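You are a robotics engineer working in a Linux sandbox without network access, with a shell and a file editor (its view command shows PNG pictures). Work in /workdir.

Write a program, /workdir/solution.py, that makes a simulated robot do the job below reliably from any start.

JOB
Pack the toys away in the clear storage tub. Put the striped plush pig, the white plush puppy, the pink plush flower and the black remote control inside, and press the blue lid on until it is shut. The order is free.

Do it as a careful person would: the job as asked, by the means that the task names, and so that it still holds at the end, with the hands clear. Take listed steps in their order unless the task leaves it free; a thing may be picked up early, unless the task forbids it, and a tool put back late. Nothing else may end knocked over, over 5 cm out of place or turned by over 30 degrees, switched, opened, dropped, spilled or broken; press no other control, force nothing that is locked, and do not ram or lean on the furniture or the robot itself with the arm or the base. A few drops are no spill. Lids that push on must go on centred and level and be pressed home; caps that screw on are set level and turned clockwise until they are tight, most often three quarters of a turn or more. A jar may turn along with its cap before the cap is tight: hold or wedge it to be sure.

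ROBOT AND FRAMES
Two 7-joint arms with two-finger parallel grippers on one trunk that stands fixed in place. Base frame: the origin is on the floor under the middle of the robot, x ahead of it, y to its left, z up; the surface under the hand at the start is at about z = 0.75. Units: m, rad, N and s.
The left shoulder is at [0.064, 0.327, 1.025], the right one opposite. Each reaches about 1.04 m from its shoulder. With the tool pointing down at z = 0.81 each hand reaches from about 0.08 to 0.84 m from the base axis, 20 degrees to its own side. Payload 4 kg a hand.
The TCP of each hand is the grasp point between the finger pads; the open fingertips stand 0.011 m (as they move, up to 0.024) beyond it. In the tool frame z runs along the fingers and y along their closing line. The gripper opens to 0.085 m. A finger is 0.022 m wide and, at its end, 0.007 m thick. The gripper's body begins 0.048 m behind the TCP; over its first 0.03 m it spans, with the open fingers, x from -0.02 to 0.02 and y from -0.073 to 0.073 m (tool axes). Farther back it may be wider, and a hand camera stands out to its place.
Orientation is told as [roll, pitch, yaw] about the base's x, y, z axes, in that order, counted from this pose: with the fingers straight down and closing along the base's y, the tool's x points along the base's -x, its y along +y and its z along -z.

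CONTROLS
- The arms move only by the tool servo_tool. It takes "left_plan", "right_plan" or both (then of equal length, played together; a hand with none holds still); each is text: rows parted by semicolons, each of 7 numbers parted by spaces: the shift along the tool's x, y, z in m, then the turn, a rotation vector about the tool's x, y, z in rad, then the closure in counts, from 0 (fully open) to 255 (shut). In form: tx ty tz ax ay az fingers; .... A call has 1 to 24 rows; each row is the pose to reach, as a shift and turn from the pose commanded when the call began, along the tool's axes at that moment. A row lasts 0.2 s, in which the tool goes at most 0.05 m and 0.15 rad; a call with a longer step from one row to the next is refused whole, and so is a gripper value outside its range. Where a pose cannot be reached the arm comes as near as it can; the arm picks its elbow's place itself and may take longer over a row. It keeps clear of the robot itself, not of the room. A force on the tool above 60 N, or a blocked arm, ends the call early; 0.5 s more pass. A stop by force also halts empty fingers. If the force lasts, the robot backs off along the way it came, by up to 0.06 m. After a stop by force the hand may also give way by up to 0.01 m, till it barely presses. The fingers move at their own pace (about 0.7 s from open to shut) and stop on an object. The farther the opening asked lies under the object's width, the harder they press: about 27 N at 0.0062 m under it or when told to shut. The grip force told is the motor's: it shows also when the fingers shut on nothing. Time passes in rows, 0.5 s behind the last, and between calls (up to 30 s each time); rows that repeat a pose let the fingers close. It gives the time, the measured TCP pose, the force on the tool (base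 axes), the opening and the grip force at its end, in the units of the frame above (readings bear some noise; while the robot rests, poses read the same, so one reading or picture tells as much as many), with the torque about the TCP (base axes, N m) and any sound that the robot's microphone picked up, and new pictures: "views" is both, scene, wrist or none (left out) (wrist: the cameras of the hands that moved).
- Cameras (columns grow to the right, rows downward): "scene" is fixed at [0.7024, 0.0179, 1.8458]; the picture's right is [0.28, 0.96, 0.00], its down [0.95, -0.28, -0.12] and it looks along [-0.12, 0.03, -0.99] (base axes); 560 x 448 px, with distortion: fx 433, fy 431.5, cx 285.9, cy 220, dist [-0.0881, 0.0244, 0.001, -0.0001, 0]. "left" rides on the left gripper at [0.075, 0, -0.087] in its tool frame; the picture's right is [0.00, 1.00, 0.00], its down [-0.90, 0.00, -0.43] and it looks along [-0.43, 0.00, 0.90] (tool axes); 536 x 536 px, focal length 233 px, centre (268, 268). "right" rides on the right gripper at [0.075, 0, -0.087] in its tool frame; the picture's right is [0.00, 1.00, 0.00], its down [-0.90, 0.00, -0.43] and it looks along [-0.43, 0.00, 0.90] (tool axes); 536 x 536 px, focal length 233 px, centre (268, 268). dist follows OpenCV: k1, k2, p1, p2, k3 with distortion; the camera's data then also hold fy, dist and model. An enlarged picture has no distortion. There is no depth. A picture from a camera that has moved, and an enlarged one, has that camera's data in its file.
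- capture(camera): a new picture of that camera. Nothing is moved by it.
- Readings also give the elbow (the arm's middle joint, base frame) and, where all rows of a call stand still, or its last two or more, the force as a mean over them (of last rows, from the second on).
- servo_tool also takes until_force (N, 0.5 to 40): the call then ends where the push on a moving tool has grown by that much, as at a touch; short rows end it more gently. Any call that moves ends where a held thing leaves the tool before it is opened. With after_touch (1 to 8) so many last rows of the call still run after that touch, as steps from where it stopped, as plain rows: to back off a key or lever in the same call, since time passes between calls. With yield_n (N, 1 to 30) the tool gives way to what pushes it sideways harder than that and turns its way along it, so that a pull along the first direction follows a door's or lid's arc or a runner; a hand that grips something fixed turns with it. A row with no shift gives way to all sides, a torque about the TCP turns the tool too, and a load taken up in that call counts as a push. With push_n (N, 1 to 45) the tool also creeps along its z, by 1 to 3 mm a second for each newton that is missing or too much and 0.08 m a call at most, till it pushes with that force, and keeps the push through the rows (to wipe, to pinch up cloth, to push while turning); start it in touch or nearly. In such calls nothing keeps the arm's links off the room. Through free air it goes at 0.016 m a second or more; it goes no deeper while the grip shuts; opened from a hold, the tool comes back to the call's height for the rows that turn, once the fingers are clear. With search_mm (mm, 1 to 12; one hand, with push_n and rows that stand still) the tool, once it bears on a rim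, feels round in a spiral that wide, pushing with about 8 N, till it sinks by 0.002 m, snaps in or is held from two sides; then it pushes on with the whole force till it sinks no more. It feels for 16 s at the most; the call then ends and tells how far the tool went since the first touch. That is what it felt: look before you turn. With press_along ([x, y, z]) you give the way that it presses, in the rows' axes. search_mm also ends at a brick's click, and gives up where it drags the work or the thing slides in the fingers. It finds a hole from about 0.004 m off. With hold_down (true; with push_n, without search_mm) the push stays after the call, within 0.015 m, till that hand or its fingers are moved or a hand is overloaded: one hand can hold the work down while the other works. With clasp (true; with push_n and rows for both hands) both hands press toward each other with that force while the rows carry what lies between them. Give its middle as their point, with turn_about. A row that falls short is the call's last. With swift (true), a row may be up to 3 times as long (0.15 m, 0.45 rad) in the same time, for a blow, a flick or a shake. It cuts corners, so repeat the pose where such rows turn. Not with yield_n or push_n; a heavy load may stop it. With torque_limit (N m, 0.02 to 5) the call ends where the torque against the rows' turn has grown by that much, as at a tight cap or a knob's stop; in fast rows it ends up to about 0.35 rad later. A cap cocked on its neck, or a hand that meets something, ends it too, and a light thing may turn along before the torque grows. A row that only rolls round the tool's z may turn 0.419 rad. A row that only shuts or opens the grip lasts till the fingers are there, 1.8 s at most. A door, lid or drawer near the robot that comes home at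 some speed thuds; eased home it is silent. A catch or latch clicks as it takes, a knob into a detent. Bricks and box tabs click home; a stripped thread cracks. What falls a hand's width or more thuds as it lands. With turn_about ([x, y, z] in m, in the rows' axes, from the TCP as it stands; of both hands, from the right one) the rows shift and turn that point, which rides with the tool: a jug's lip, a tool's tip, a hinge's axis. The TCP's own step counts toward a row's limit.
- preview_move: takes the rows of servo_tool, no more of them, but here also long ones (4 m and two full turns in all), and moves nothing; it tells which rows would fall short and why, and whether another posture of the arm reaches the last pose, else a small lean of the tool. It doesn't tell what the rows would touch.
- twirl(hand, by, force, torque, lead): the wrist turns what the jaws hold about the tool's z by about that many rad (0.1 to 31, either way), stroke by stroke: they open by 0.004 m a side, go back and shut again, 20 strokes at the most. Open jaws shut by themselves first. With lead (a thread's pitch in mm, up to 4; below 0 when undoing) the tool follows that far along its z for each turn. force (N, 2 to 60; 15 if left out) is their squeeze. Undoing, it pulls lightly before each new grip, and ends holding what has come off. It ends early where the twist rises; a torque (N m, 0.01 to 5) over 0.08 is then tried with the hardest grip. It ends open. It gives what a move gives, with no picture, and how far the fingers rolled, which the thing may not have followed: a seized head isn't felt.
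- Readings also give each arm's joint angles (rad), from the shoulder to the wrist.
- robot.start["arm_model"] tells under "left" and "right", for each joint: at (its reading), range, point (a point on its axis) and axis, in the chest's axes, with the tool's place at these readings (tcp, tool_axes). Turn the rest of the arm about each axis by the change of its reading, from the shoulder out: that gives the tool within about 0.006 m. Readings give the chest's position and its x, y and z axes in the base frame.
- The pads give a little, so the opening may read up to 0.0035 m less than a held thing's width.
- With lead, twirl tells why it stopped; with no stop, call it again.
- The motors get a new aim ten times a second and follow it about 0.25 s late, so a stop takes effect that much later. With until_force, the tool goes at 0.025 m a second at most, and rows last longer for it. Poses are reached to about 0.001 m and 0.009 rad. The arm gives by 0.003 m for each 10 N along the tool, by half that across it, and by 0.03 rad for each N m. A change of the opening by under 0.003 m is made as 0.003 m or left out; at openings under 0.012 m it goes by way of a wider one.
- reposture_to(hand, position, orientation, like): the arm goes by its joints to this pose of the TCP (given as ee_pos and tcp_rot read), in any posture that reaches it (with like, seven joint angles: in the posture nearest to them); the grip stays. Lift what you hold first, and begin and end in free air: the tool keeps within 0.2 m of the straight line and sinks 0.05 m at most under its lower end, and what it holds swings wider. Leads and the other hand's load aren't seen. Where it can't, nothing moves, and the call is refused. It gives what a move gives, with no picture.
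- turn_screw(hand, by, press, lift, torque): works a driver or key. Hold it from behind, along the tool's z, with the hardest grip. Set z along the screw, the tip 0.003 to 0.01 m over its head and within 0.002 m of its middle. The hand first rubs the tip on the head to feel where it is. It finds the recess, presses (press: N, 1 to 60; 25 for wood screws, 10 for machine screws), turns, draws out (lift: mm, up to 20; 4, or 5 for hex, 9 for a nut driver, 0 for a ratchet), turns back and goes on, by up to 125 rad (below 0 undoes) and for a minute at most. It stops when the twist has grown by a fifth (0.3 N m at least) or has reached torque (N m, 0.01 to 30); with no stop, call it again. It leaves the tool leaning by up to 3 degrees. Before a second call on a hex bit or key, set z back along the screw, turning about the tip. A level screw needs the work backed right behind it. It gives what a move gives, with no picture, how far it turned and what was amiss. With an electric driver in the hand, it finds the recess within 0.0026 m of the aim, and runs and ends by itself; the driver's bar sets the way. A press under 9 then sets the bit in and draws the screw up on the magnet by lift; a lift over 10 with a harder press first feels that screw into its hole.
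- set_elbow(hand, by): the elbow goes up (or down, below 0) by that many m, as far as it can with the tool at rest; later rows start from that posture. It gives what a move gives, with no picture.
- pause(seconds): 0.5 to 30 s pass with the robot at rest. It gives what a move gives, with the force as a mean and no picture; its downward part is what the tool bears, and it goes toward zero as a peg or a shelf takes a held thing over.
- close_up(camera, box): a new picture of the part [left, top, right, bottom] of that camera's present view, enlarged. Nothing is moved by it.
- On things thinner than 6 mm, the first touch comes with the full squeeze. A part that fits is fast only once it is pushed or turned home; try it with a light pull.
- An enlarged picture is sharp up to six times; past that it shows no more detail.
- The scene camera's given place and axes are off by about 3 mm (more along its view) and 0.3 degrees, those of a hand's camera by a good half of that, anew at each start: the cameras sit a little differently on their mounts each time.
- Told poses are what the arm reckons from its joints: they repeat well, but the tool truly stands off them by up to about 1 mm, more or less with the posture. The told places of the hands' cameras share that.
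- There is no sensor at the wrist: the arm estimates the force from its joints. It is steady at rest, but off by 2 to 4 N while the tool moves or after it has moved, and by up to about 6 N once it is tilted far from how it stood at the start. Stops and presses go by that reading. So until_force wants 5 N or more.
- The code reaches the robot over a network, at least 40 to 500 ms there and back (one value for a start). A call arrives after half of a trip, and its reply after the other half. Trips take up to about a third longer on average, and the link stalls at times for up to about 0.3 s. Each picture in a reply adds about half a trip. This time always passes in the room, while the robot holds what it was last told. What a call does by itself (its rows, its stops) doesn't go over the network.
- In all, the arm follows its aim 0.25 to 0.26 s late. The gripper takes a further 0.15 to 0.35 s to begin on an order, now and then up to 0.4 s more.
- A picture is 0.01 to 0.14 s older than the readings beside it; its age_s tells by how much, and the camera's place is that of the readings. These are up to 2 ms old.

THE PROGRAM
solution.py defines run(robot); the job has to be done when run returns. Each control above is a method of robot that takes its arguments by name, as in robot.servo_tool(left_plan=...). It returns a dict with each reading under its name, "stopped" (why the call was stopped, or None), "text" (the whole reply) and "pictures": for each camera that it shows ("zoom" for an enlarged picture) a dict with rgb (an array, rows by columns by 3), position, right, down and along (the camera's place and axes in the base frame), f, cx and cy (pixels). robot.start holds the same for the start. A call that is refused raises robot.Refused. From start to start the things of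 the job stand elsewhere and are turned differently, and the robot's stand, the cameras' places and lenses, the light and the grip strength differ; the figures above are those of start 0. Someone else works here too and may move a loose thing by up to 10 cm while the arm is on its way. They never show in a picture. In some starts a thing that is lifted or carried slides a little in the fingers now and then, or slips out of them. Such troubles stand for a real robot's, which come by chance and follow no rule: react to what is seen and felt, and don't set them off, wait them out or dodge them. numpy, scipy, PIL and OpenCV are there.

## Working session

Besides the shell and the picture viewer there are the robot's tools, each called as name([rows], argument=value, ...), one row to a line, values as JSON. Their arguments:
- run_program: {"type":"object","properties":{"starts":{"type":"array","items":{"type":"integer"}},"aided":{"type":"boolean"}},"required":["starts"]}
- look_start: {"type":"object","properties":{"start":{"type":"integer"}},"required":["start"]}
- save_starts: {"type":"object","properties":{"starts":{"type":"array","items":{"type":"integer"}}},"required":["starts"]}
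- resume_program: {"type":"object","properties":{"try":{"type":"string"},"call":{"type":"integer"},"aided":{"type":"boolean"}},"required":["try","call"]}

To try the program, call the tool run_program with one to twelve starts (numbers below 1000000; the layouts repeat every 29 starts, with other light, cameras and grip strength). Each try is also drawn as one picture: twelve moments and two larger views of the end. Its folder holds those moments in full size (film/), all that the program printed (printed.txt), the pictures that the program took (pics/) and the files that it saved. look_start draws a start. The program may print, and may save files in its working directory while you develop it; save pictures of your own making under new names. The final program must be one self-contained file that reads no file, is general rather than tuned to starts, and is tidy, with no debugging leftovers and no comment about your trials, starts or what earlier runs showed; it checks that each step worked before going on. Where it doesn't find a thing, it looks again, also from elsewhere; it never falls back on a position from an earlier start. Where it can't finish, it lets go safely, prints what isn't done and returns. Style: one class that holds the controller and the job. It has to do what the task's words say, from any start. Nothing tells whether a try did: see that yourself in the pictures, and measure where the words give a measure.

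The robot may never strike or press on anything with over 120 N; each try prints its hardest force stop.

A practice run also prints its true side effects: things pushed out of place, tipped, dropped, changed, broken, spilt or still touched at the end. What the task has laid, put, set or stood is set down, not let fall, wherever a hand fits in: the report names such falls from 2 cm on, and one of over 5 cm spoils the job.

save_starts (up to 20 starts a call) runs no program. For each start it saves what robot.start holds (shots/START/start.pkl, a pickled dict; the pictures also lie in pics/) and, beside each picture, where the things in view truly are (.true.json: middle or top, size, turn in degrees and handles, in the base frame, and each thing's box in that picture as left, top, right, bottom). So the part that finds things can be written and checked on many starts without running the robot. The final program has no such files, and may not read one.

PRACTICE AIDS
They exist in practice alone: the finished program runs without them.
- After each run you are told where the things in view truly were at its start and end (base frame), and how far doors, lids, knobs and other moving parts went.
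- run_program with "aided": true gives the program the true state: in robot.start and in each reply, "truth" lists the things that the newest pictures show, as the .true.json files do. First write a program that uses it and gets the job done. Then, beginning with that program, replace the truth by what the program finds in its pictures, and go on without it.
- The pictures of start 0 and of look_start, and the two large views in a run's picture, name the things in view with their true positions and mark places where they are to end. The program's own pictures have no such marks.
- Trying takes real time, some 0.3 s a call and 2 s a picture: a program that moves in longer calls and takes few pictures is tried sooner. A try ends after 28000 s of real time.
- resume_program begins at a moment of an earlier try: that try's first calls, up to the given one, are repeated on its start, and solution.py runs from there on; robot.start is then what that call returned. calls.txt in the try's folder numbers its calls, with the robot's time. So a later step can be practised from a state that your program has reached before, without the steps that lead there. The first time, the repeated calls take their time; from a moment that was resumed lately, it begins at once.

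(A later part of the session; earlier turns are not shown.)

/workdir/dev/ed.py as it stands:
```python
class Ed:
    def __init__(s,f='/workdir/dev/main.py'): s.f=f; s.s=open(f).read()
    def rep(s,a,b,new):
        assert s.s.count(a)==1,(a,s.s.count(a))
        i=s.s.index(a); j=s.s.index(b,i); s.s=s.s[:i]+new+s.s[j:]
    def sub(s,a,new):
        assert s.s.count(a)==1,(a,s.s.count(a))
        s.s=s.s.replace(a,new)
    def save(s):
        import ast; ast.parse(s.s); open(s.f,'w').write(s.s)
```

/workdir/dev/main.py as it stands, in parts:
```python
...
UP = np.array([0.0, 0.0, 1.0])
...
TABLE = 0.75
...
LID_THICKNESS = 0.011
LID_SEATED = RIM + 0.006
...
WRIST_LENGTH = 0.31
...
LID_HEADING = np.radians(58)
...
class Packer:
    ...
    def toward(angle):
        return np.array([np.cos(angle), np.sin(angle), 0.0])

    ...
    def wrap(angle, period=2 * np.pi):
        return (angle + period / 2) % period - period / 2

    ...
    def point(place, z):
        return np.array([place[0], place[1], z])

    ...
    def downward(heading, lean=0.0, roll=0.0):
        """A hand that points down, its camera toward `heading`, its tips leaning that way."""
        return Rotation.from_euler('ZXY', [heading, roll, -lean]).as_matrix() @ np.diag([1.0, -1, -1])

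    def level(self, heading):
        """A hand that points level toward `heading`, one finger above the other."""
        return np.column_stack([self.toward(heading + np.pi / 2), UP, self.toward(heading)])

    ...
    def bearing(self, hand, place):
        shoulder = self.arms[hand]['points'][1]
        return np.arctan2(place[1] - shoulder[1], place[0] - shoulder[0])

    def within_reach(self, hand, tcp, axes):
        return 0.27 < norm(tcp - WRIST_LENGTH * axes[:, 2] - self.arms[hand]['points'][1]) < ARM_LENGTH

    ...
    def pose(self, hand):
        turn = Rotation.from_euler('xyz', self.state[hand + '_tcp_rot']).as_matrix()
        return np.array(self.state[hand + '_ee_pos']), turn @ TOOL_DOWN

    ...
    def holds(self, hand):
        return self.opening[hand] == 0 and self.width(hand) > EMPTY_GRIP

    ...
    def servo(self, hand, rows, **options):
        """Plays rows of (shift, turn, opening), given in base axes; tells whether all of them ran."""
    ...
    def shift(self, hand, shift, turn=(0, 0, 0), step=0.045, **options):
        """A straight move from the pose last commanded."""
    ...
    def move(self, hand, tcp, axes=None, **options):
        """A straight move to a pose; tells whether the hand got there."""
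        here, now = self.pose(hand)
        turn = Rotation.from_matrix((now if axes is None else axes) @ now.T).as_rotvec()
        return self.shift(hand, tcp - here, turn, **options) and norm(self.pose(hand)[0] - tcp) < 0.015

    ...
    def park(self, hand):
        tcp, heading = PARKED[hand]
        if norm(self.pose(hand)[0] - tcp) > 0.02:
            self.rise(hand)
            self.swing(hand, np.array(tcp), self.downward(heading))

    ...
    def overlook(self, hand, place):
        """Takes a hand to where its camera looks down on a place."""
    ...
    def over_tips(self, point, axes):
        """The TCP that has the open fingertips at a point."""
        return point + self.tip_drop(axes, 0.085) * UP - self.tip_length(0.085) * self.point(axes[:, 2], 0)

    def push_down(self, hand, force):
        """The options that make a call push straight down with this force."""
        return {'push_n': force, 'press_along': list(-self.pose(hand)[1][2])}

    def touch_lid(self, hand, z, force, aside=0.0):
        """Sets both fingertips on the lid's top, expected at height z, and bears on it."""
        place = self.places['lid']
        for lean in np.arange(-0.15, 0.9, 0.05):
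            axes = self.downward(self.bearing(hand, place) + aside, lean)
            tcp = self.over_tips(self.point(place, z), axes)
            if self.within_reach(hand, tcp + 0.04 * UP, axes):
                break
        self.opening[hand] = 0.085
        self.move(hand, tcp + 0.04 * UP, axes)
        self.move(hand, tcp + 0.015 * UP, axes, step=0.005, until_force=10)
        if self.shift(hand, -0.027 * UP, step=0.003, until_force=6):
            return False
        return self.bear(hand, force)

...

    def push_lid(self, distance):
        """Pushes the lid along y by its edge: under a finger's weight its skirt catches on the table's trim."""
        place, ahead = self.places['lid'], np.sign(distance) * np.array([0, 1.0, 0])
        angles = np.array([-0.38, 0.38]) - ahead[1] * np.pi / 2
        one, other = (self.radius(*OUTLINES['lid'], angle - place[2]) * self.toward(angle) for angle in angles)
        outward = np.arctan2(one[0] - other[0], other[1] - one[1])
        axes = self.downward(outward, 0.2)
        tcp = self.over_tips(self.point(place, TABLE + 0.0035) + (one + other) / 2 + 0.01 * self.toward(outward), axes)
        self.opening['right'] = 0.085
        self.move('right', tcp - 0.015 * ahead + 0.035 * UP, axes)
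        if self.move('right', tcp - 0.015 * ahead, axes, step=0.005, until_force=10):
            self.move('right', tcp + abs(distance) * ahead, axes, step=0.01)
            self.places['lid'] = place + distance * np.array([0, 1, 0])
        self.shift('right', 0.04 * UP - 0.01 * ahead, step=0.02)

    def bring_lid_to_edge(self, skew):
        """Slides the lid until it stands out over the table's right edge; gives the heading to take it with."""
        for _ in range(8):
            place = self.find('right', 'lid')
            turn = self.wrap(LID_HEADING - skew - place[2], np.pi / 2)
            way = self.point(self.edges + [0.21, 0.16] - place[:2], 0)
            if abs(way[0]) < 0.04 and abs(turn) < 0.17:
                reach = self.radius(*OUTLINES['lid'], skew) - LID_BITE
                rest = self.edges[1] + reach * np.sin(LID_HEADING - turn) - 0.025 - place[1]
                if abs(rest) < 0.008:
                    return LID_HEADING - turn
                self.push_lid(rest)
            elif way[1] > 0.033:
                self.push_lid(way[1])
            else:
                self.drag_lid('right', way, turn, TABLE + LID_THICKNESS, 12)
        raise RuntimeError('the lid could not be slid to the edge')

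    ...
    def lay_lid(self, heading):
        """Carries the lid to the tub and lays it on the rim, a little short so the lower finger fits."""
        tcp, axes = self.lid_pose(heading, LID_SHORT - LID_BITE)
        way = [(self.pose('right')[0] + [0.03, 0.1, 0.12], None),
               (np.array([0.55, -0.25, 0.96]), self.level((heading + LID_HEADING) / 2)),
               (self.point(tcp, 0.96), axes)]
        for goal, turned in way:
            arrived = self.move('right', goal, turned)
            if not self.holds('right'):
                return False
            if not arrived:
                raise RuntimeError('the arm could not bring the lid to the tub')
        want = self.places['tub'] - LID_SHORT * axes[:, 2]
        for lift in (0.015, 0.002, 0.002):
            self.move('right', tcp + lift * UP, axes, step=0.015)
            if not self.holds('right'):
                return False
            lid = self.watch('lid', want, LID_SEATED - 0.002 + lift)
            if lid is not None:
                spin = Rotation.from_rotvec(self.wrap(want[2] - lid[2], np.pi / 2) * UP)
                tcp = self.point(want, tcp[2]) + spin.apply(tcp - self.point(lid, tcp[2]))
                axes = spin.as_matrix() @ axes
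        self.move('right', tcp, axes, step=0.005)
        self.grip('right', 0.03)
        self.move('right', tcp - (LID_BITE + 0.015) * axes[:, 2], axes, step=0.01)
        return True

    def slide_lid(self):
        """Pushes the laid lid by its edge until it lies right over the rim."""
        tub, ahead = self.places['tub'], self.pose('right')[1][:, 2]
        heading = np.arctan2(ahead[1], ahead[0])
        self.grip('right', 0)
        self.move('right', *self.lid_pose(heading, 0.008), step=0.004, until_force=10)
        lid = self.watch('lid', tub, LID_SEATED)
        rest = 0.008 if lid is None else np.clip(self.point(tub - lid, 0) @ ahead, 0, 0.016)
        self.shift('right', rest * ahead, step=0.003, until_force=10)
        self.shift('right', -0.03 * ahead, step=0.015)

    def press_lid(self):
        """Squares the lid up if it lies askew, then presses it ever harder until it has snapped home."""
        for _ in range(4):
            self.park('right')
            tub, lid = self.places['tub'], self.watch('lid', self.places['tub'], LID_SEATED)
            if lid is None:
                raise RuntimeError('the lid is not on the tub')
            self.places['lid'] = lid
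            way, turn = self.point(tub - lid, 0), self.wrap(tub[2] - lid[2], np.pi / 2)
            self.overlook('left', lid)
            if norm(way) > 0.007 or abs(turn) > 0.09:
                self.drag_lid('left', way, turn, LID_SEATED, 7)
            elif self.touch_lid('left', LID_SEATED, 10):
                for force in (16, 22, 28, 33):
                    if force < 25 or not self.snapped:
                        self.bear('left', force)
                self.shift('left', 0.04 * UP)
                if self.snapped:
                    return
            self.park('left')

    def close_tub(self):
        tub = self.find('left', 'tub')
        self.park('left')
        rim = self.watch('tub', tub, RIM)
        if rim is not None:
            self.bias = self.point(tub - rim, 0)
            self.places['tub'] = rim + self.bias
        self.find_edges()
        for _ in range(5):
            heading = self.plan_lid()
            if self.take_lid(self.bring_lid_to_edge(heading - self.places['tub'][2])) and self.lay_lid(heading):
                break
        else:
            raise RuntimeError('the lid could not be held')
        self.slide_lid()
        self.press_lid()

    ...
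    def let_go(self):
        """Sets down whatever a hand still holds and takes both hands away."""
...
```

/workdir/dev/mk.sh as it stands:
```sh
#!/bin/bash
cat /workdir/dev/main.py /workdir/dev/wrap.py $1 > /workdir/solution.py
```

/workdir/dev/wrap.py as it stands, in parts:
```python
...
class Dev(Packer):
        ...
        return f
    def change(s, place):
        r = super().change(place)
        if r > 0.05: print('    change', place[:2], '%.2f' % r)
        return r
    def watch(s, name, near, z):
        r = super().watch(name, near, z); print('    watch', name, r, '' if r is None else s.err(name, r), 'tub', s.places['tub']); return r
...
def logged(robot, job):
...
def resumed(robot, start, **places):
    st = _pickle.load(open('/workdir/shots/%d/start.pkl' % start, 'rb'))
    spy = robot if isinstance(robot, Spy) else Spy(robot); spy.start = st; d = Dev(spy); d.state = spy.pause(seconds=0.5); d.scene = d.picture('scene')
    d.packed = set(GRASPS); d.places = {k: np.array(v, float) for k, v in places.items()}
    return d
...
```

```bash
cd /workdir; cat > dev/e1.py <<'EOF'
from ed import Ed
e=Ed()
e.rep("        way = [(self.pose('right')[0] + [0.03, 0.1, 0.12], None),","        want = self.places['tub']",'''        start, halfway = self.pose('right'), self.level((heading + LID_HEADING) / 2)
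        wrist = self.point(self.arms['right']['points'][1] + 0.4 * self.toward(0), 0.96)
        way = [(start[0] + [0.05, 0.07, 0.14], start[1]), (wrist + WRIST_LENGTH * halfway[:, 2], halfway),
               (self.point(tcp, 0.96), axes)]
        for goal in way:
            arrived = self.move('right', *goal)
            if not self.holds('right'):
                return False
        if not arrived:
            for goal in (way[1], way[0], start):
                self.move('right', *goal)
            raise RuntimeError('the arm could not bring the lid to the tub')
''')
e.sub('''        self.shift('right', rest * ahead, step=0.003, until_force=10)''','''        # A little too far, so that the near skirt meets the rim and the far one drops over it.
        self.shift('right', (rest + 0.004) * ahead, step=0.003, until_force=10)''')
e.rep("    def touch_lid(self","    def push_lid(self",'''    def touch_lid(self, hand, z, aside, least_lean):
        """Sets both fingertips on the lid's top, expected at height z; tells whether they met it."""
        place = self.places['lid']
        for lean in np.arange(least_lean, 0.9, 0.05):
            axes = self.downward(self.bearing(hand, place) + aside, lean)
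            tcp = self.over_tips(self.point(place, z), axes)
            if self.within_reach(hand, tcp + 0.04 * UP, axes):
                break
        self.opening[hand] = 0.085
        self.move(hand, tcp + 0.04 * UP, axes)
        self.move(hand, tcp + 0.015 * UP, axes, step=0.005, until_force=10)
        return not self.shift(hand, -0.027 * UP, step=0.003, until_force=6)

    def bear(self, hand, force, shifts=(np.zeros(3),) * 5):
        self.servo(hand, [(shift, np.zeros(3), 0.085) for shift in shifts], **self.push_down(hand, force))

    def drag_lid(self, way, turn):
        """Slides and turns the lid on the table under both fingertips."""
        if self.touch_lid('right', TABLE + LID_THICKNESS, -turn / 2, -0.15):
            self.bear('right', 12)
            self.shift('right', way, turn * UP, step=0.018, **self.push_down('right', 12))
            self.places['lid'] = self.places['lid'] + [*way[:2], turn]
        self.shift('right', 0.04 * UP)

''')
e.sub("self.drag_lid('right', way, turn, TABLE + LID_THICKNESS, 12)","self.drag_lid(way, turn)")
e.rep("    def press_lid(self","    def close_tub(self",'''    def press_lid(self):
        """Bears on the lid, works it into its seat until it snaps, and presses it home."""
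        self.park('right')
        for circle in (0.003, 0.005, 0.005, 0.007):
            self.park('left')
            tub, lid = self.places['tub'], self.watch('lid', self.places['tub'], LID_SEATED)
            if lid is None:
                raise RuntimeError('the lid is not on the tub')
            self.places['lid'] = lid
            turn = self.wrap(tub[2] - lid[2], np.pi / 2)
            self.overlook('left', lid)
            if self.touch_lid('left', LID_SEATED, -turn / 2, 0.1):
                if not self.snapped:
                    self.shift('left', self.point(tub - lid, 0), turn * UP, step=0.003, **self.push_down('left', 8))
                    self.bear('left', 8)
                if not self.snapped:
                    self.bear('left', 8, [circle * self.toward(k * np.pi / 8) for k in range(18)] + [np.zeros(3)] * 3)
                for force in (15, 22, 28, 33):
                    if force < 25 or not self.snapped:
                        self.bear('left', force)
            self.shift('left', 0.04 * UP)
            if self.snapped:
                return
        raise RuntimeError('the lid did not snap home')

''')
e.save()
w=Ed('/workdir/dev/wrap.py')
w.sub("    def change(s, place):","    def bear(s, *a):\n        super().bear(*a); o = s.robot.T; print('    bear', a[1], 'lid', o.get('_lid', {}).get('centre'), o.get('_lid', {}).get('yaw'), 'tub', o.get('_tub', {}).get('centre'), o.get('_tub', {}).get('yaw'))\n    def change(s, place):")
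w.save()
EOF
python3 dev/e1.py; cat > dev/r1.py <<'EOF'
def job(spy):
    d=resumed(spy,16,tub=[0.7013,0.3111,0.1476])
    d.bias=np.array([0.0,0,0]); l=d.watch('lid',d.places['tub'],LID_SEATED); d.bias=d.point(np.array([0.7002,0.3131,0])-l,0)
    d.press_lid(); d.let_go(); spy.capture(camera='left')
def run(robot):
    logged(robot,job); print(''.join(l[:170].rstrip()+'\n' for l in open('log.txt') if not any(k in l for k in ('capture','close_up','cand','trace'))))
EOF
dev/mk.sh /workdir/dev/r1.py
```

```text
(no output)
```

resume_program(try="041_start16", call=131, aided=true)

```text
start 16: the program ran to its end; ended at 332 s after 18 calls; force stops 0; side effects: none; picture: runs/042_start16/film.png
truly, at the start (base frame, m): remote control middle [0.505, 0.324, 0.761], turned 5.0 degrees; storage tub top [0.702, 0.309, 0.753], turned -172.0 degrees; striped plush pig middle [0.45, -0.154, 0.776]; storage tub middle [0.702, 0.309, 0.802], turned -172.0 degrees; plush puppy middle [0.79, 0.031, 0.768]; plush flower middle [0.642, -0.099, 0.768]; light button middle [0.471, 0.303, 0.764], slid to -0.0 (shut 0.0, open 0.003); drive stick middle [0.549, 0.331, 0.787], turned to -0.0 degrees (shut 0.0, open 25.0)
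truly, at the end (base frame, m): remote control middle [0.705, 0.266, 0.764], turned 4.0 degrees; striped plush pig middle [0.684, 0.26, 0.802]; storage tub middle [0.701, 0.311, 0.802], turned -172.0 degrees; plush puppy middle [0.714, 0.324, 0.8]; plush flower middle [0.691, 0.334, 0.77]; tub lid middle [0.7, 0.314, 0.854], turned -170.0 degrees; front wheels middle [0.9, 0.446, 0.781], turned to 6.0 degrees (shut 0.0, open 360.0); cover screw middle [0.9, 0.467, 0.79], turned -90.0 degrees; battery cover middle [0.9, 0.494, 0.794], turned -90.0 degrees; radio car middle [0.9, 0.498, 0.773], turned -90.0 degrees; artificial plant middle [0.633, 0.034, 0.781], turned -129.0 degrees; rear wheels middle [0.9, 0.549, 0.788], turned to 0.0 degrees (shut 0.0, open 360.0)
truly, parts that move: light button slides from 0 (shut) to 3 (open) mm: -0 at the start, -0 to -0 on the way, -0 at the end; drive stick turns from 0 (shut) to 25 (open) degrees: -0 at the start, -0 to 0.1 on the way, -0 at the end; front wheels turns from 0 (shut) to 360 (open) degrees: 6 at the start, 6 to 6 on the way, 6 at the end; rear wheels turns from 0 (shut) to 360 (open) degrees: 0 at the start, 0 to 0 on the way, 0 at the end; clear pencil case lid turns from 0 (shut) to 115 (open) degrees: -0 at the start, -0 to -0 on the way, -0 at the end; blue pencil case lid turns from 0 (shut) to 115 (open) degrees: -0 at the start, -0 to -0 on the way, -0 at the end; test button slides from 0 (shut) to 3 (open) mm: -0 at the start, -0 to -0 on the way, -0 at the end; pink box lid turns from 0 (shut) to 115 (open) degrees: -0 at the start, -0 to -0 on the way, -0 at the end
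picks 0 surveys 0 stowlooks 0 drags 0 pushes 0 takes 0 stick 0 refused 0 lost 1 short 0 | 
[1] pause {'seconds': 0.5}
    watch lid [0.701  0.3089 0.1868]  tub [0.7013 0.3111 0.1476]
== press_lid []
    watch lid [0.7002 0.3131 0.1868]  tub [0.7013 0.3111 0.1476]
[5] 307s repos l [0.5424, 0.3178, 0.9898] w 0.0612 F [0.7, -0.9, 0.2] [0.0 0.2 -0.0 1.9 0.0 0.6 0.0] e1.44
[6] 309s servo l [0.6993, 0.3135, 0.9118] w 0.0853 F [-0.9, -0.8, -1.1]
[7] 311s servo l [0.6994, 0.3137, 0.8874] w 0.0853 F [-0.7, 0.6, 0.1]
[8] 314s servo l [0.6994, 0.3135, 0.8751] w 0.0853 F [-0.8, 0.2, 1.5]  ['stopped in row 8 (left hand): TOUCH']
[9] 315s servo l [0.7008, 0.3115, 0.8744] w 0.0857 F [1.7, -0.2, 4.0]
[10] 317s servo l [0.7012, 0.3106, 0.8736] w 0.086 F [-1.4, -1.4, 7.1]
    bear 8 lid [0.7, 0.314, 0.857] -169.0 tub [0.702, 0.31, 0.802] -172.0
[11] 322s servo l [0.7028, 0.3099, 0.8734] w 0.0864 F [1.6, -1.6, 7.7]
    bear 8 lid [0.702, 0.314, 0.857] -170.0 tub [0.701, 0.311, 0.802] -172.0
[12] 323s servo l [0.7028, 0.3099, 0.8731] w 0.0868 F [-1.2, -1.7, 15.2]
    bear 15 lid [0.702, 0.314, 0.857] -170.0 tub [0.701, 0.311, 0.802] -172.0
[13] 325s servo l [0.7029, 0.3096, 0.873] w 0.0868 F [-3.6, -1.8, 21.7]
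    bear 22 lid [0.702, 0.314, 0.857] -170.0 tub [0.701, 0.311, 0.802] -172.0
[14] 327s servo l [0.7029, 0.3093, 0.8731] w 0.0868 F [-6.2, -1.5, 28.2]
    bear 28 lid [0.702, 0.314, 0.857] -170.0 tub [0.701, 0.311, 0.802] -172.0
[15] 329s servo l [0.7031, 0.3093, 0.8731] w 0.0868 F [-5.4, -1.9, 32.8]
    bear 33 lid [0.703, 0.314, 0.857] -170.0 tub [0.701, 0.311, 0.802] -172.0
[16] 330s servo l [0.7002, 0.3113, 0.8864] w 0.0853 F [-0.5, -1.4, 1.1]  ['heard: snap', 'stopped in row 1 (left hand): the held thing left the tool; the commanded pose i
[17] 332s servo l [0.6927, 0.3116, 0.9698] w 0.0853 F [-0.7, -0.4, -0.6]
```

```bash
cd /workdir; wc -l dev/main.py; sed -n 1,470p dev/main.py
```

```text
916 dev/main.py
"""Packs the remote, flower, pig and puppy into the clear tub and presses the blue lid shut.

The left hand lays each toy into its own place in the tub.  The lid is too wide and flat to be
pinched from above, so the right hand slides it part way over the table's edge, takes it by its
faces, lays it on the rim and slides it home.  The left hand then presses it down.

A thing's place is (x, y, yaw) in the base frame; a hand's pose is a point and a rotation matrix.
"""
from itertools import product

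import cv2
import numpy as np
from numpy.linalg import norm
from scipy import fft, ndimage, optimize
from scipy.spatial.transform import Rotation

UP = np.array([0.0, 0.0, 1.0])
TOOL_DOWN = np.diag([-1.0, 1.0, -1.0])
TABLE = 0.75
RIM = TABLE + 0.104
LID_THICKNESS = 0.011
LID_SEATED = RIM + 0.006
WORK_AREA = ((0.12, -0.62), (1.06, 0.76))
WRIST_LENGTH = 0.31
ARM_LENGTH = 0.725
PARKED = {'left': ((0.2, 0.7, 1.1), 1.2), 'right': ((0.2, -0.65, 1.1), -1.2)}
LEVEL_POSTURE = (-1.3, 1.2, 0.1, 1.5, 2.3, -1.8, 1.3)

# Rounded squares: half width and exponent.
OUTLINES = {'tub': (0.111, 3.2), 'lid': (0.1152, 3.3)}
# What a hand must keep clear of: half length, half width, corner radius and height.
BULK = {
    'tub': (0.112, 0.112, 0.07, 0.104), 'plant': (0.06, 0.045, 0.04, 0.08),
    'puppy': (0.07, 0.05, 0.04, 0.04), 'flower': (0.055, 0.055, 0.055, 0.035),
    'pig': (0.055, 0.03, 0.025, 0.05), 'remote': (0.06, 0.018, 0.01, 0.04),
}

# How things look from above: the height of their outline, their symmetry, the mix of log
# colours that sets them off from wood, and their patches as (colour, x, y, half length,
# half width, exponent, turn).
WOOD, WHITE, PINK = (112, 86, 45), (180, 180, 175), (170, 143, 151)
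YELLOW, SOOT, SKIN = (160, 153, 105), (45, 40, 25), (170, 130, 115)
RED_BUTTON = (-0.0365, -0.018)
LOOKS = {
    'puppy': (TABLE + 0.022, 1, (0, 0, 0.6), [
        (WHITE, 0.032, 0, 0.036, 0.048, 2, 0), (WHITE, -0.04, 0, 0.043, 0.029, 3, 0),
        (WHITE, 0.036, 0.062, 0.011, 0.02, 2, 0), (WHITE, -0.028, 0.038, 0.022, 0.011, 2, -0.6),
        (WHITE, 0.036, -0.062, 0.011, 0.02, 2, 0), (WHITE, -0.028, -0.038, 0.022, 0.011, 2, 0.6)]),
    'flower': (TABLE + 0.018, 5, (1.6, -3, 1.6), [(PINK, 0, 0, 0.036, 0.036, 2, 0)] + [
        (PINK, 0.035 * np.cos(a), 0.035 * np.sin(a), 0.022, 0.022, 2, 0)
        for a in np.radians(range(36, 360, 72))]),
    'pig': (TABLE + 0.035, 1, (-0.7, 1.1, 0.9), [
        ((190, 100, 110), -0.052, 0, 0.01, 0.013, 2, 0), (YELLOW, -0.018, 0, 0.031, 0.028, 2.4, 0),
        ((70, 52, 44), 0.026, 0, 0.025, 0.027, 2.6, 0), (WHITE, 0.001, 0, 0.004, 0.03, 4, 0),
        (SOOT, -0.006, 0, 0.0035, 0.03, 4, 0), (SOOT, -0.02, 0, 0.0035, 0.028, 4, 0),
        (SKIN, 0.028, 0.017, 0.01, 0.007, 2, 0.3), (SKIN, 0.028, -0.017, 0.01, 0.007, 2, -0.3)]),
    'remote': (TABLE + 0.018, 1, (1.7, 0, -0.3), [
        ((60, 60, 60), 0, 0, 0.06, 0.016, 8, 0), ((200, 75, 45), *RED_BUTTON, 0.007, 0.005, 2, 0),
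        (YELLOW, 0.043, 0.002, 0.007, 0.007, 2, 0)]),
    'plant': (TABLE + 0.04, 1, (-1.8, 1.6, 0.5), [
        ((37, 80, 31), 0.014, 0, 0.027, 0.046, 2.4, 0), (WHITE, -0.032, 0, 0.025, 0.03, 4, 0)]),
    'lid': (TABLE + 0.007, 4, (-0.6, 0, 0.6), [((26, 62, 92), 0, 0, 0.1152, 0.1152, 3.3, 0)]),
    'tub': (RIM, 4, (-3, 0, 4), [((125, 108, 85), 0, 0, 0.111, 0.111, 3.2, 0)]),
}
CHROMA = np.array([[1, -1, 0], [0, -1, 1]], np.float32)
SURE = {'puppy': 0.22, 'flower': 0.2, 'pig': 0.2, 'remote': 0.24, 'plant': 0.1, 'lid': 0.35, 'tub': 0.42}

# How a toy is taken: the point along its own axis, a lead along the hand's heading, the number
# of headings that fit it, the opening and the hand's usual lean.
GRASPS = {
    'remote': (0.0, 0.0, 2, 0.065, 0.25), 'flower': (0.0, 0.012, 5, 0.085, 0.3),
    'pig': (0.0, 0.0, 2, 0.085, 0.25), 'puppy': (-0.028, 0.0, 2, 0.085, 0.4),
}
# Where it is laid: the hand's place along and across the tub, the height of what it lies on,
# the hand's sideways lean and the opening that frees it.
SLOTS = {
    'remote': (0.0, -0.037, 0.005, -0.2, 0.042), 'flower': (0.012, 0.02, 0.011, 0.15, 0.079),
    'pig': (-0.028, -0.04, 0.031, -0.25, 0.061), 'puppy': (-0.02, 0.02, 0.041, 0.0, 0.061),
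}
EMPTY_GRIP = 0.006
LID_HEADING = np.radians(58)
LID_BITE = 0.026
LID_SHORT = 0.03


class Packer:
    def __init__(self, robot):
        self.robot = robot
        self.state = robot.start
        self.arms = {hand: self.read_arm(robot.start, hand) for hand in PARKED}
        self.opening = {hand: 0.085 for hand in PARKED}
        self.places = {}
        self.templates = {}
        self.slipped = set()
        self.packed = set()
        self.first_scene = self.scene = None
        self.stick_side = 1
        self.edges = None
        self.bias = np.zeros(3)
        self.snapped = False

    # Geometry

    @staticmethod
    def toward(angle):
        return np.array([np.cos(angle), np.sin(angle), 0.0])

    @staticmethod
    def wrap(angle, period=2 * np.pi):
        return (angle + period / 2) % period - period / 2

    @staticmethod
    def point(place, z):
        return np.array([place[0], place[1], z])

    @staticmethod
    def downward(heading, lean=0.0, roll=0.0):
        """A hand that points down, its camera toward `heading`, its tips leaning that way."""
        return Rotation.from_euler('ZXY', [heading, roll, -lean]).as_matrix() @ np.diag([1.0, -1, -1])

    def level(self, heading):
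        """A hand that points level toward `heading`, one finger above the other."""
        return np.column_stack([self.toward(heading + np.pi / 2), UP, self.toward(heading)])

    @staticmethod
    def radius(half, power, angle):
        """From the middle of a rounded square to its outline."""
        return half / (abs(np.cos(angle)) ** power + abs(np.sin(angle)) ** power) ** (1 / power)

    @staticmethod
    def tip_length(opening):
        return 0.0238 - 0.0128 * (opening / 0.085) ** 2.5

    def tip_drop(self, axes, opening):
        """How far the lowest corner of the fingertips lies under the TCP."""
        return abs(axes[2]) @ [0.011, opening / 2 + 0.007, self.tip_length(opening)]

    def clearance(self, tcp, axes, opening, skip=()):
        """The least gap between a hand, taken as a set of balls, and the known things."""
        balls = np.array(
            [(0, side * y, z, r) for side in (-1, 1) for y, z, r in (
                (opening / 2 + 0.003, 0.005, 0.01), (opening / 2 + 0.012, -0.03, 0.012),
                (0.042 + opening / 6, -0.065, 0.018))]
            + [(0.075, 0, -0.095, 0.025), (0, 0, -0.09, 0.04), (0, 0, -0.15, 0.05),
               (0, 0, -0.22, 0.05), (0, 0, -0.3, 0.05)])
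        points = tcp + balls[:, :3] @ axes.T
        least = 1.0
        for name, (x, y, yaw) in self.places.items():
            if name in BULK and name not in skip:
                length, width, corner, height = BULK[name]
                local = (points[:, 0] - x + 1j * (points[:, 1] - y)) * np.exp(-1j * yaw)
                beyond = np.maximum([abs(local.real) - length + corner, abs(local.imag) - width + corner], 0)
                aside, above = norm(beyond, axis=0) - corner, points[:, 2] - TABLE - height
                gap = np.where((aside > 0) & (above > 0), np.hypot(aside, above), np.maximum(aside, above))
                least = min(least, (gap - balls[:, 3]).min())
        return least

    # Arm model

    @staticmethod
    def read_arm(start, hand):
        model, chest = start['arm_model'][hand], np.array(start['chest axes']).T
        origin = np.array(start['chest position'])
        spins = np.array(model['axis']) @ chest.T
        return {'at': np.array(model['at']), 'range': np.array(model['range']),
                'points': np.array(model['point']) @ chest.T + origin,
                'spins': spins / norm(spins, axis=1)[:, None],
                'tcp': chest @ model['tcp'] + origin,
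                'axes': Rotation.from_matrix(chest @ np.array(model['tool_axes']).T).as_matrix()}

    def forward(self, hand, joints):
        """The TCP's pose at these joint angles, and its Jacobian."""
        arm = self.arms[hand]
        turns = Rotation.from_rotvec(arm['spins'] * (joints - arm['at'])[:, None]).as_matrix()
        turn, shift, points, spins = np.eye(3), np.zeros(3), [], []
        for point, spin, step in zip(arm['points'], arm['spins'], turns):
            points.append(turn @ point + shift)
            spins.append(turn @ spin)
            turn = turn @ step
            shift = points[-1] - turn @ point
        tcp = turn @ arm['tcp'] + shift
        jacobian = np.vstack([np.cross(spins, tcp - points).T, WRIST_LENGTH * np.transpose(spins)])
        return tcp, turn @ arm['axes'], jacobian

    def bearing(self, hand, place):
        shoulder = self.arms[hand]['points'][1]
        return np.arctan2(place[1] - shoulder[1], place[0] - shoulder[0])

    def within_reach(self, hand, tcp, axes):
        return 0.27 < norm(tcp - WRIST_LENGTH * axes[:, 2] - self.arms[hand]['points'][1]) < ARM_LENGTH

    def posture(self, hand, tcp, axes, seed=None):
        """Joint angles with the elbow up that reach the pose, or None."""
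        arm = self.arms[hand]
        if seed is None:
            sense, bearing = arm['spins'][0][2], self.bearing(hand, tcp - WRIST_LENGTH * axes[:, 2])
            twist = self.wrap(np.arctan2(axes[1, 0], axes[0, 0]) - bearing)
            seed = (sense * bearing, 0.6, 0, 1.2, 0, 1.2, sense * twist)
        joints, (low, high) = np.array(seed, float), (arm['range'] + [0.06, -0.06]).T
        for _ in range(60):
            place, turn, jacobian = self.forward(hand, joints)
            miss = np.r_[tcp - place, WRIST_LENGTH * Rotation.from_matrix(axes @ turn.T).as_rotvec()]
            if norm(miss) < 3e-4:
                return joints
            for _ in range(2):
                step = jacobian.T @ np.linalg.solve(jacobian @ jacobian.T + 4e-4 * np.eye(6), miss)
                jacobian[:, (joints <= low) & (step < 0) | (joints >= high) & (step > 0)] = 0
            joints = np.clip(joints + step * min(1, 0.4 / abs(step).max()), low, high)
        return None

    # Motion

    def pose(self, hand):
        turn = Rotation.from_euler('xyz', self.state[hand + '_tcp_rot']).as_matrix()
        return np.array(self.state[hand + '_ee_pos']), turn @ TOOL_DOWN

    def width(self, hand):
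        return self.state[hand + '_gripper_width']

    def holds(self, hand):
        return self.opening[hand] == 0 and self.width(hand) > EMPTY_GRIP

    def call(self, control, **arguments):
        """Calls a control of the robot, and listens for the lid's snap."""
        reply = getattr(self.robot, control)(**arguments)
        self.snapped |= 'snap' in str(reply.get('heard'))
        return reply

    def servo(self, hand, rows, **options):
        """Plays rows of (shift, turn, opening), given in base axes; tells whether all of them ran."""
        axes = self.pose(hand)[1]
        plan = []
        for shift, turn, opening in rows:
            counts = np.interp(opening, [0, 0.018, 0.028, 0.0417, 0.0651, 0.0792, 0.085],
                               [255, 200, 170, 130, 60, 20, 0])
            plan.append(' '.join(f'{value:.5f}' for value in (*shift @ axes, *turn @ axes)) + f' {counts:.0f}')
        self.opening[hand] = rows[-1][2]
        self.state = self.call('servo_tool', **{hand + '_plan': '; '.join(plan)}, **options)
        return not self.state['stopped']

    def shift(self, hand, shift, turn=(0, 0, 0), step=0.045, **options):
        """A straight move from the pose last commanded."""
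        shift, turn = np.asarray(shift, float), np.asarray(turn, float)
        count = int(max(norm(shift) / step, norm(turn) / 0.14)) + 1
        for done in range(0, count, 24):
            parts = np.arange(1, min(count - done, 24) + 1) / count
            if not self.servo(hand, [(shift * k, turn * k, self.opening[hand]) for k in parts], **options):
                return False
        return True

    def move(self, hand, tcp, axes=None, **options):
        """A straight move to a pose; tells whether the hand got there."""
        here, now = self.pose(hand)
        turn = Rotation.from_matrix((now if axes is None else axes) @ now.T).as_rotvec()
        return self.shift(hand, tcp - here, turn, **options) and norm(self.pose(hand)[0] - tcp) < 0.015

    def swing(self, hand, tcp, axes, seed=None):
        """A move by the joints through free air, into a posture with the elbow up."""
        joints = self.posture(hand, tcp, axes, seed)
        joints = seed if joints is None else joints.tolist()
        like = {'like': list(joints)} if joints else {}
        angles = Rotation.from_matrix(axes @ TOOL_DOWN.T).as_euler('xyz')
        try:
            self.state = self.call(
                'reposture_to', hand=hand, position=[float(v) for v in tcp], orientation=angles.tolist(), **like)
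        except self.robot.Refused:
            return self.move(hand, tcp, axes)
        return norm(self.pose(hand)[0] - tcp) < 0.015

    def grip(self, hand, opening):
        self.servo(hand, [(np.zeros(3), np.zeros(3), opening)])

    def rise(self, hand, z=0.97):
        """Up into free air; a hand that leans down also draws back a little."""
        tcp, axes = self.pose(hand)
        if tcp[2] < z - 0.005:
            self.shift(hand, (z - tcp[2]) * (UP - 0.8 * self.point(axes[:, 2], 0) * abs(axes[2, 2])), step=0.035)

    def park(self, hand):
        tcp, heading = PARKED[hand]
        if norm(self.pose(hand)[0] - tcp) > 0.02:
            self.rise(hand)
            self.swing(hand, np.array(tcp), self.downward(heading))

    # Vision

    def picture(self, camera):
        picture = self.call('capture', camera=camera)['pictures'][camera]
        if camera != 'scene':
            rows, columns = np.indices(picture['rgb'].shape[:2])
            aside = abs(columns - picture['cx']) - 1000 * self.width(camera)
            below = rows - picture['cy']
            picture['gripper'] = (below > 140) | (aside > -10) & (below > 15 + 0.5 * np.maximum(aside - 35, 0))
        return picture

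    def enlarged(self, point, half):
        """An enlarged part of the scene camera's view round a point."""
        scene = self.scene
        size = np.array(scene['rgb'].shape[1::-1])
        reach = half * scene['f'] / norm(point - scene['position'])
        middle = np.clip(self.project(scene, point), reach, size - reach)
        box = [int(v) for v in (*(middle - reach), *(middle + reach))]
        return self.call('close_up', camera='scene', box=box)['pictures']['zoom']

    @staticmethod
    def project(picture, points):
        rays = points - picture['position']
        depth = np.maximum(rays @ picture['along'], 1e-3)
        x, y = rays @ picture['right'] / depth, rays @ picture['down'] / depth
        if picture.get('dist') is not None:
            k1, k2, p1, p2, k3 = picture['dist']
            r = np.minimum(x * x + y * y, 1.5)
            gain = 1 + k1 * r + k2 * r * r + k3 * r ** 3
            x, y = (x * gain + 2 * p1 * x * y + p2 * (r + 2 * x * x),
                    y * gain + 2 * p2 * x * y + p1 * (r + 2 * y * y))
        return np.stack([picture['cx'] + picture['f'] * x,
                         picture['cy'] + picture.get('fy', picture['f']) * y], -1)

    def plan_view(self, picture, z, low, high, cell):
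        """Log colours of the level plane at height z (rows along x), and where it is in sight."""
        x, y = np.meshgrid(np.arange(low[0], high[0], cell), np.arange(low[1], high[1], cell), indexing='ij')
        u, v = np.float32(self.project(picture, np.dstack([x, y, np.full_like(x, z)]))).transpose(2, 0, 1)
        blur = max(0.4, 0.4 * cell * picture['f'] / max(picture['position'][2] - z, 0.1))
        rgb = cv2.remap(cv2.GaussianBlur(picture['rgb'], (0, 0), blur), u, v, cv2.INTER_LINEAR,
                        borderMode=cv2.BORDER_REPLICATE)
        free = ~picture.get('gripper', np.zeros(picture['rgb'].shape[:2], bool))
        sight = cv2.remap(np.uint8(free), u, v, cv2.INTER_NEAREST)
        return np.log(np.float32(rgb) + 12), cv2.erode(sight, np.ones((5, 5))) > 0

    @staticmethod
    def slopes(view, mix, cell):
        """Directions of the sharp edges in a mix of log colours, all of about unit strength."""
        sigma = 0.003 / cell
        mixed = cv2.GaussianBlur(view @ np.float32(mix), (0, 0), sigma)
        slope = np.dstack([cv2.Sobel(mixed, -1, *order, scale=sigma / 8) for order in ((0, 1), (1, 0))])
        soft = 2 * cv2.GaussianBlur(slope, (0, 0), 4 * sigma)
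        return slope / np.sqrt((slope ** 2 + soft ** 2).sum(2, keepdims=True) + 0.08 ** 2)

    def template(self, name, yaw, cell):
        """A thing drawn on wood: the edges of its two halves, its cells, their hues, the cells round it."""
        if (name, yaw, cell) not in self.templates:
            _, _, mix, patches = LOOKS[name]
            middle = int((max(np.hypot(*patch[1:3]) + 1.2 * max(patch[3:5]) for patch in patches) + 0.02) / cell)
            drawing = np.full((2 * middle + 1, 2 * middle + 1, 4), (*WOOD, 0), np.uint8)
            around = np.linspace(0, 2 * np.pi, 96, endpoint=False)
            for colour, x, y, length, width, power, turn in patches:
                line = self.radius(1, power, around) * (length * np.cos(around) + 1j * width * np.sin(around))
                line = (line * np.exp(1j * turn) + x + 1j * y) * np.exp(1j * yaw) / cell
                corners = np.int32(np.round(16 * (np.column_stack([line.imag, line.real]) + middle)))
                cv2.fillPoly(drawing, [corners], (*colour, 255), cv2.LINE_AA, 4)
            view = np.log(np.float32(drawing[..., :3]) + 12)
            edges = self.slopes(view, mix, cell)
            edges *= (edges ** 2).sum(2, keepdims=True)
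            cells = np.indices(view.shape[:2]) - middle
            left = (cells[1] * np.cos(yaw) > cells[0] * np.sin(yaw))[..., None]
            halves = [half[::-1, ::-1] / norm(half, axis=2).sum() for half in (edges * left, edges * ~left)]
            inside = cv2.erode(drawing[..., 3], np.ones((3, 3))) > 200
            away = cv2.distanceTransform(np.uint8(drawing[..., 3] < 128), cv2.DIST_L2, 3) * cell
            hues = cv2.GaussianBlur(view, (0, 0), 0.002 / cell)[inside] @ CHROMA.T
            self.templates[name, yaw, cell] = halves, cells[:, inside], hues, cells[:, abs(away - 0.011) < 0.005]
        return self.templates[name, yaw, cell]

    def candidates(self, picture, name, z, area=WORK_AREA, cell=0.003):
        """(score, place) of what looks like the thing at height z by shape and hue, best first."""
        _, symmetry, mix, _ = LOOKS[name]
        view, sight = self.plan_view(picture, z, *area, cell)
        yaws = np.radians(np.arange(0, 360 / symmetry, 10 if symmetry == 1 else 6))
        middle = len(self.template(name, 0, cell)[0][0]) // 2
        padded = [fft.next_fast_len(size + middle, True) for size in sight.shape]
        spectrum = fft.rfft2(self.slopes(view, mix, cell) * sight[..., None], padded, axes=(0, 1))
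        fits = np.array([[fft.irfft2((spectrum * fft.rfft2(half, padded, axes=(0, 1))).sum(2), padded)
                          for half in self.template(name, yaw, cell)[0]] for yaw in yaws])
        fits = np.sqrt(np.maximum(fits, 0).prod(1))[:, middle:middle + len(sight), middle:middle + len(sight.T)]
        shape = fits.max(0)
        peaks = np.argwhere((shape == cv2.dilate(shape, np.ones((9, 9)))) & (shape > 0.15))
        hue = cv2.GaussianBlur(view, (0, 0), 0.002 / cell) @ CHROMA.T
        wooden = (hue[..., 1] < -0.12) & (hue.sum(2) < -0.08) & (hue[..., 0] > -0.1) | (view.min(2) > 5.2)
        loose = {'tub': 3, 'lid': 2.5, 'plant': 2}.get(name, 1)
        redness = (hue[..., 0] - cv2.GaussianBlur(hue[..., 0], (0, 0), 0.008 / cell)) * sight
        last = np.array(sight.shape)[:, None] - 1
        found = []
        for peak in peaks[np.argsort(-shape[tuple(peaks.T)])[:60]]:
            turn = fits[:, peak[0], peak[1]].argmax()
            score, place = shape[tuple(peak)], np.r_[area[0] + peak * cell, yaws[turn]]
            if name == 'remote':
                red, along, turn = max((*self.red_button(redness, peak, yaws[k], cell), k)
                                       for k in (turn, (turn + len(yaws) // 2) % len(yaws)))
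                score *= np.clip(red / 0.17, 0.4, 1)
                place = np.r_[place[:2], yaws[turn]] + (red > 0.12) * along * self.toward(yaws[turn])
                peak = np.int32(np.round((place[:2] - area[0]) / cell))
            _, inside, hues, around = self.template(name, yaws[turn], cell)
            red, blue = (hue[tuple(np.clip(inside + peak[:, None], 0, last))] - hues).T / loose
            alike = np.exp(-0.5 * (((blue - red) / 0.3) ** 2 + ((blue + red) / 0.14) ** 2))
            front = self.toward(place[2])[:2] @ inside > 0
            likeness = np.sqrt(alike[front].mean() * alike[~front].mean())
            on_wood = min(1, 0.3 + wooden[tuple(np.clip(around + peak[:, None], 0, last))].mean())
            found.append((score * likeness * on_wood, place))
        return sorted(found, key=lambda item: -item[0])

    @staticmethod
    def red_button(redness, peak, yaw, cell):
        """How red the remote's button shows, and how far lengthwise from where the outline puts it."""
        along = np.arange(-0.018, 0.019, 0.001)
        local = along[:, None] + complex(*RED_BUTTON) + 1j * np.arange(-0.006, 0.007, 0.002)
        cells = complex(*peak) + local * np.exp(1j * yaw) / cell
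        red = ndimage.map_coordinates(redness, [cells.real, cells.imag], order=1).max(1)
        return red.max(), along[red >= red.max() - 0.05].mean()

    def trace(self, picture, name, place, z):
        """Fits the outline of the rim or the lid at height z; gives (score, place)."""
        cell, low = 0.001, place[:2] - 0.17
        view, sight = self.plan_view(picture, z, low, low + 0.34, cell)
        around = np.linspace(0, 2 * np.pi, 120, endpoint=False)
        line = self.radius(*OUTLINES[name], around) * np.exp(1j * around)
        outward = 1j * (np.roll(line, 1) - np.roll(line, -1))
        outward /= abs(outward)

        def sample(image, guess, offset):
            points = ((line + offset * outward) * np.exp(1j * guess[2]) + complex(*guess[:2] - low)) / cell
            return ndimage.map_coordinates(image, [points.real, points.imag], order=1, mode='nearest')

        for sigma in (0.003, 0.0012):
            mixed = cv2.GaussianBlur(view @ np.float32(LOOKS[name][2]), (0, 0), sigma / cell)
            seen = sample(np.float32(sight), place, 0) > 0.5

            def misfit(guess):
                contrast = sample(mixed, guess, -sigma) - sample(mixed, guess, sigma)
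                return -np.tanh(contrast[seen] / 0.4).sum() / max(seen.sum(), 60)

            simplex = np.vstack([place, place + np.diag([sigma, sigma, 10 * sigma])])
            best = optimize.minimize(misfit, place, method='Nelder-Mead',
                                     options={'initial_simplex': simplex, 'xatol': 5e-5, 'fatol': 1e-4})
            place = best.x
        return -best.fun, place

    def in_tub(self, place, margin=0.0):
        x, y, yaw = self.places['tub']
        local = complex(place[0] - x, place[1] - y) * np.exp(-1j * yaw)
        return abs(local) < self.radius(*OUTLINES['tub'], np.angle(local)) + margin

    def spot(self, picture, name, near=None, z=None, strict=False):
        """Likely places of a thing in a picture, best first; toys in the tub don't count."""
        z = z or LOOKS[name][0]
        if near is None:
            found = self.candidates(picture, name, z)
        else:
            reach = 0.3 if name in OUTLINES else 0.22
            found = self.candidates(picture, name, z, (near[:2] - reach, near[:2] + reach), 0.002)
        if name in OUTLINES:
            found = [self.trace(picture, name, place, z) for _, place in found[:3]]
            found.sort(key=lambda item: -item[0])
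        else:
            found = [item for item in found if self.possible(name, item[1])]
        return [place for score, place in found if score > SURE[name] * (
            1 if strict or near is not None and norm(place[:2] - near[:2]) > 0.02 else 0.5)]

    def possible(self, name, place):
        """No other thing stands at the place; for a toy that has been moved, the table has changed there."""
        for other, known in self.places.items():
            if other == 'tub':
                if self.in_tub(place, 0.03 if name in self.packed - self.slipped else -0.02):
                    return False
            elif other != name and norm(place[:2] - known[:2]) < 0.045:
                return False
        return name not in self.packed | self.slipped or self.change(place) > 0.08

    def change(self, place):
        """How much the scene camera's view of a place differs from its first."""
        first, now = (self.plan_view(picture, TABLE + 0.02, place[:2] - 0.02, place[:2] + 0.02, 0.004)[0]
                      for picture in (self.first_scene, self.scene))
```

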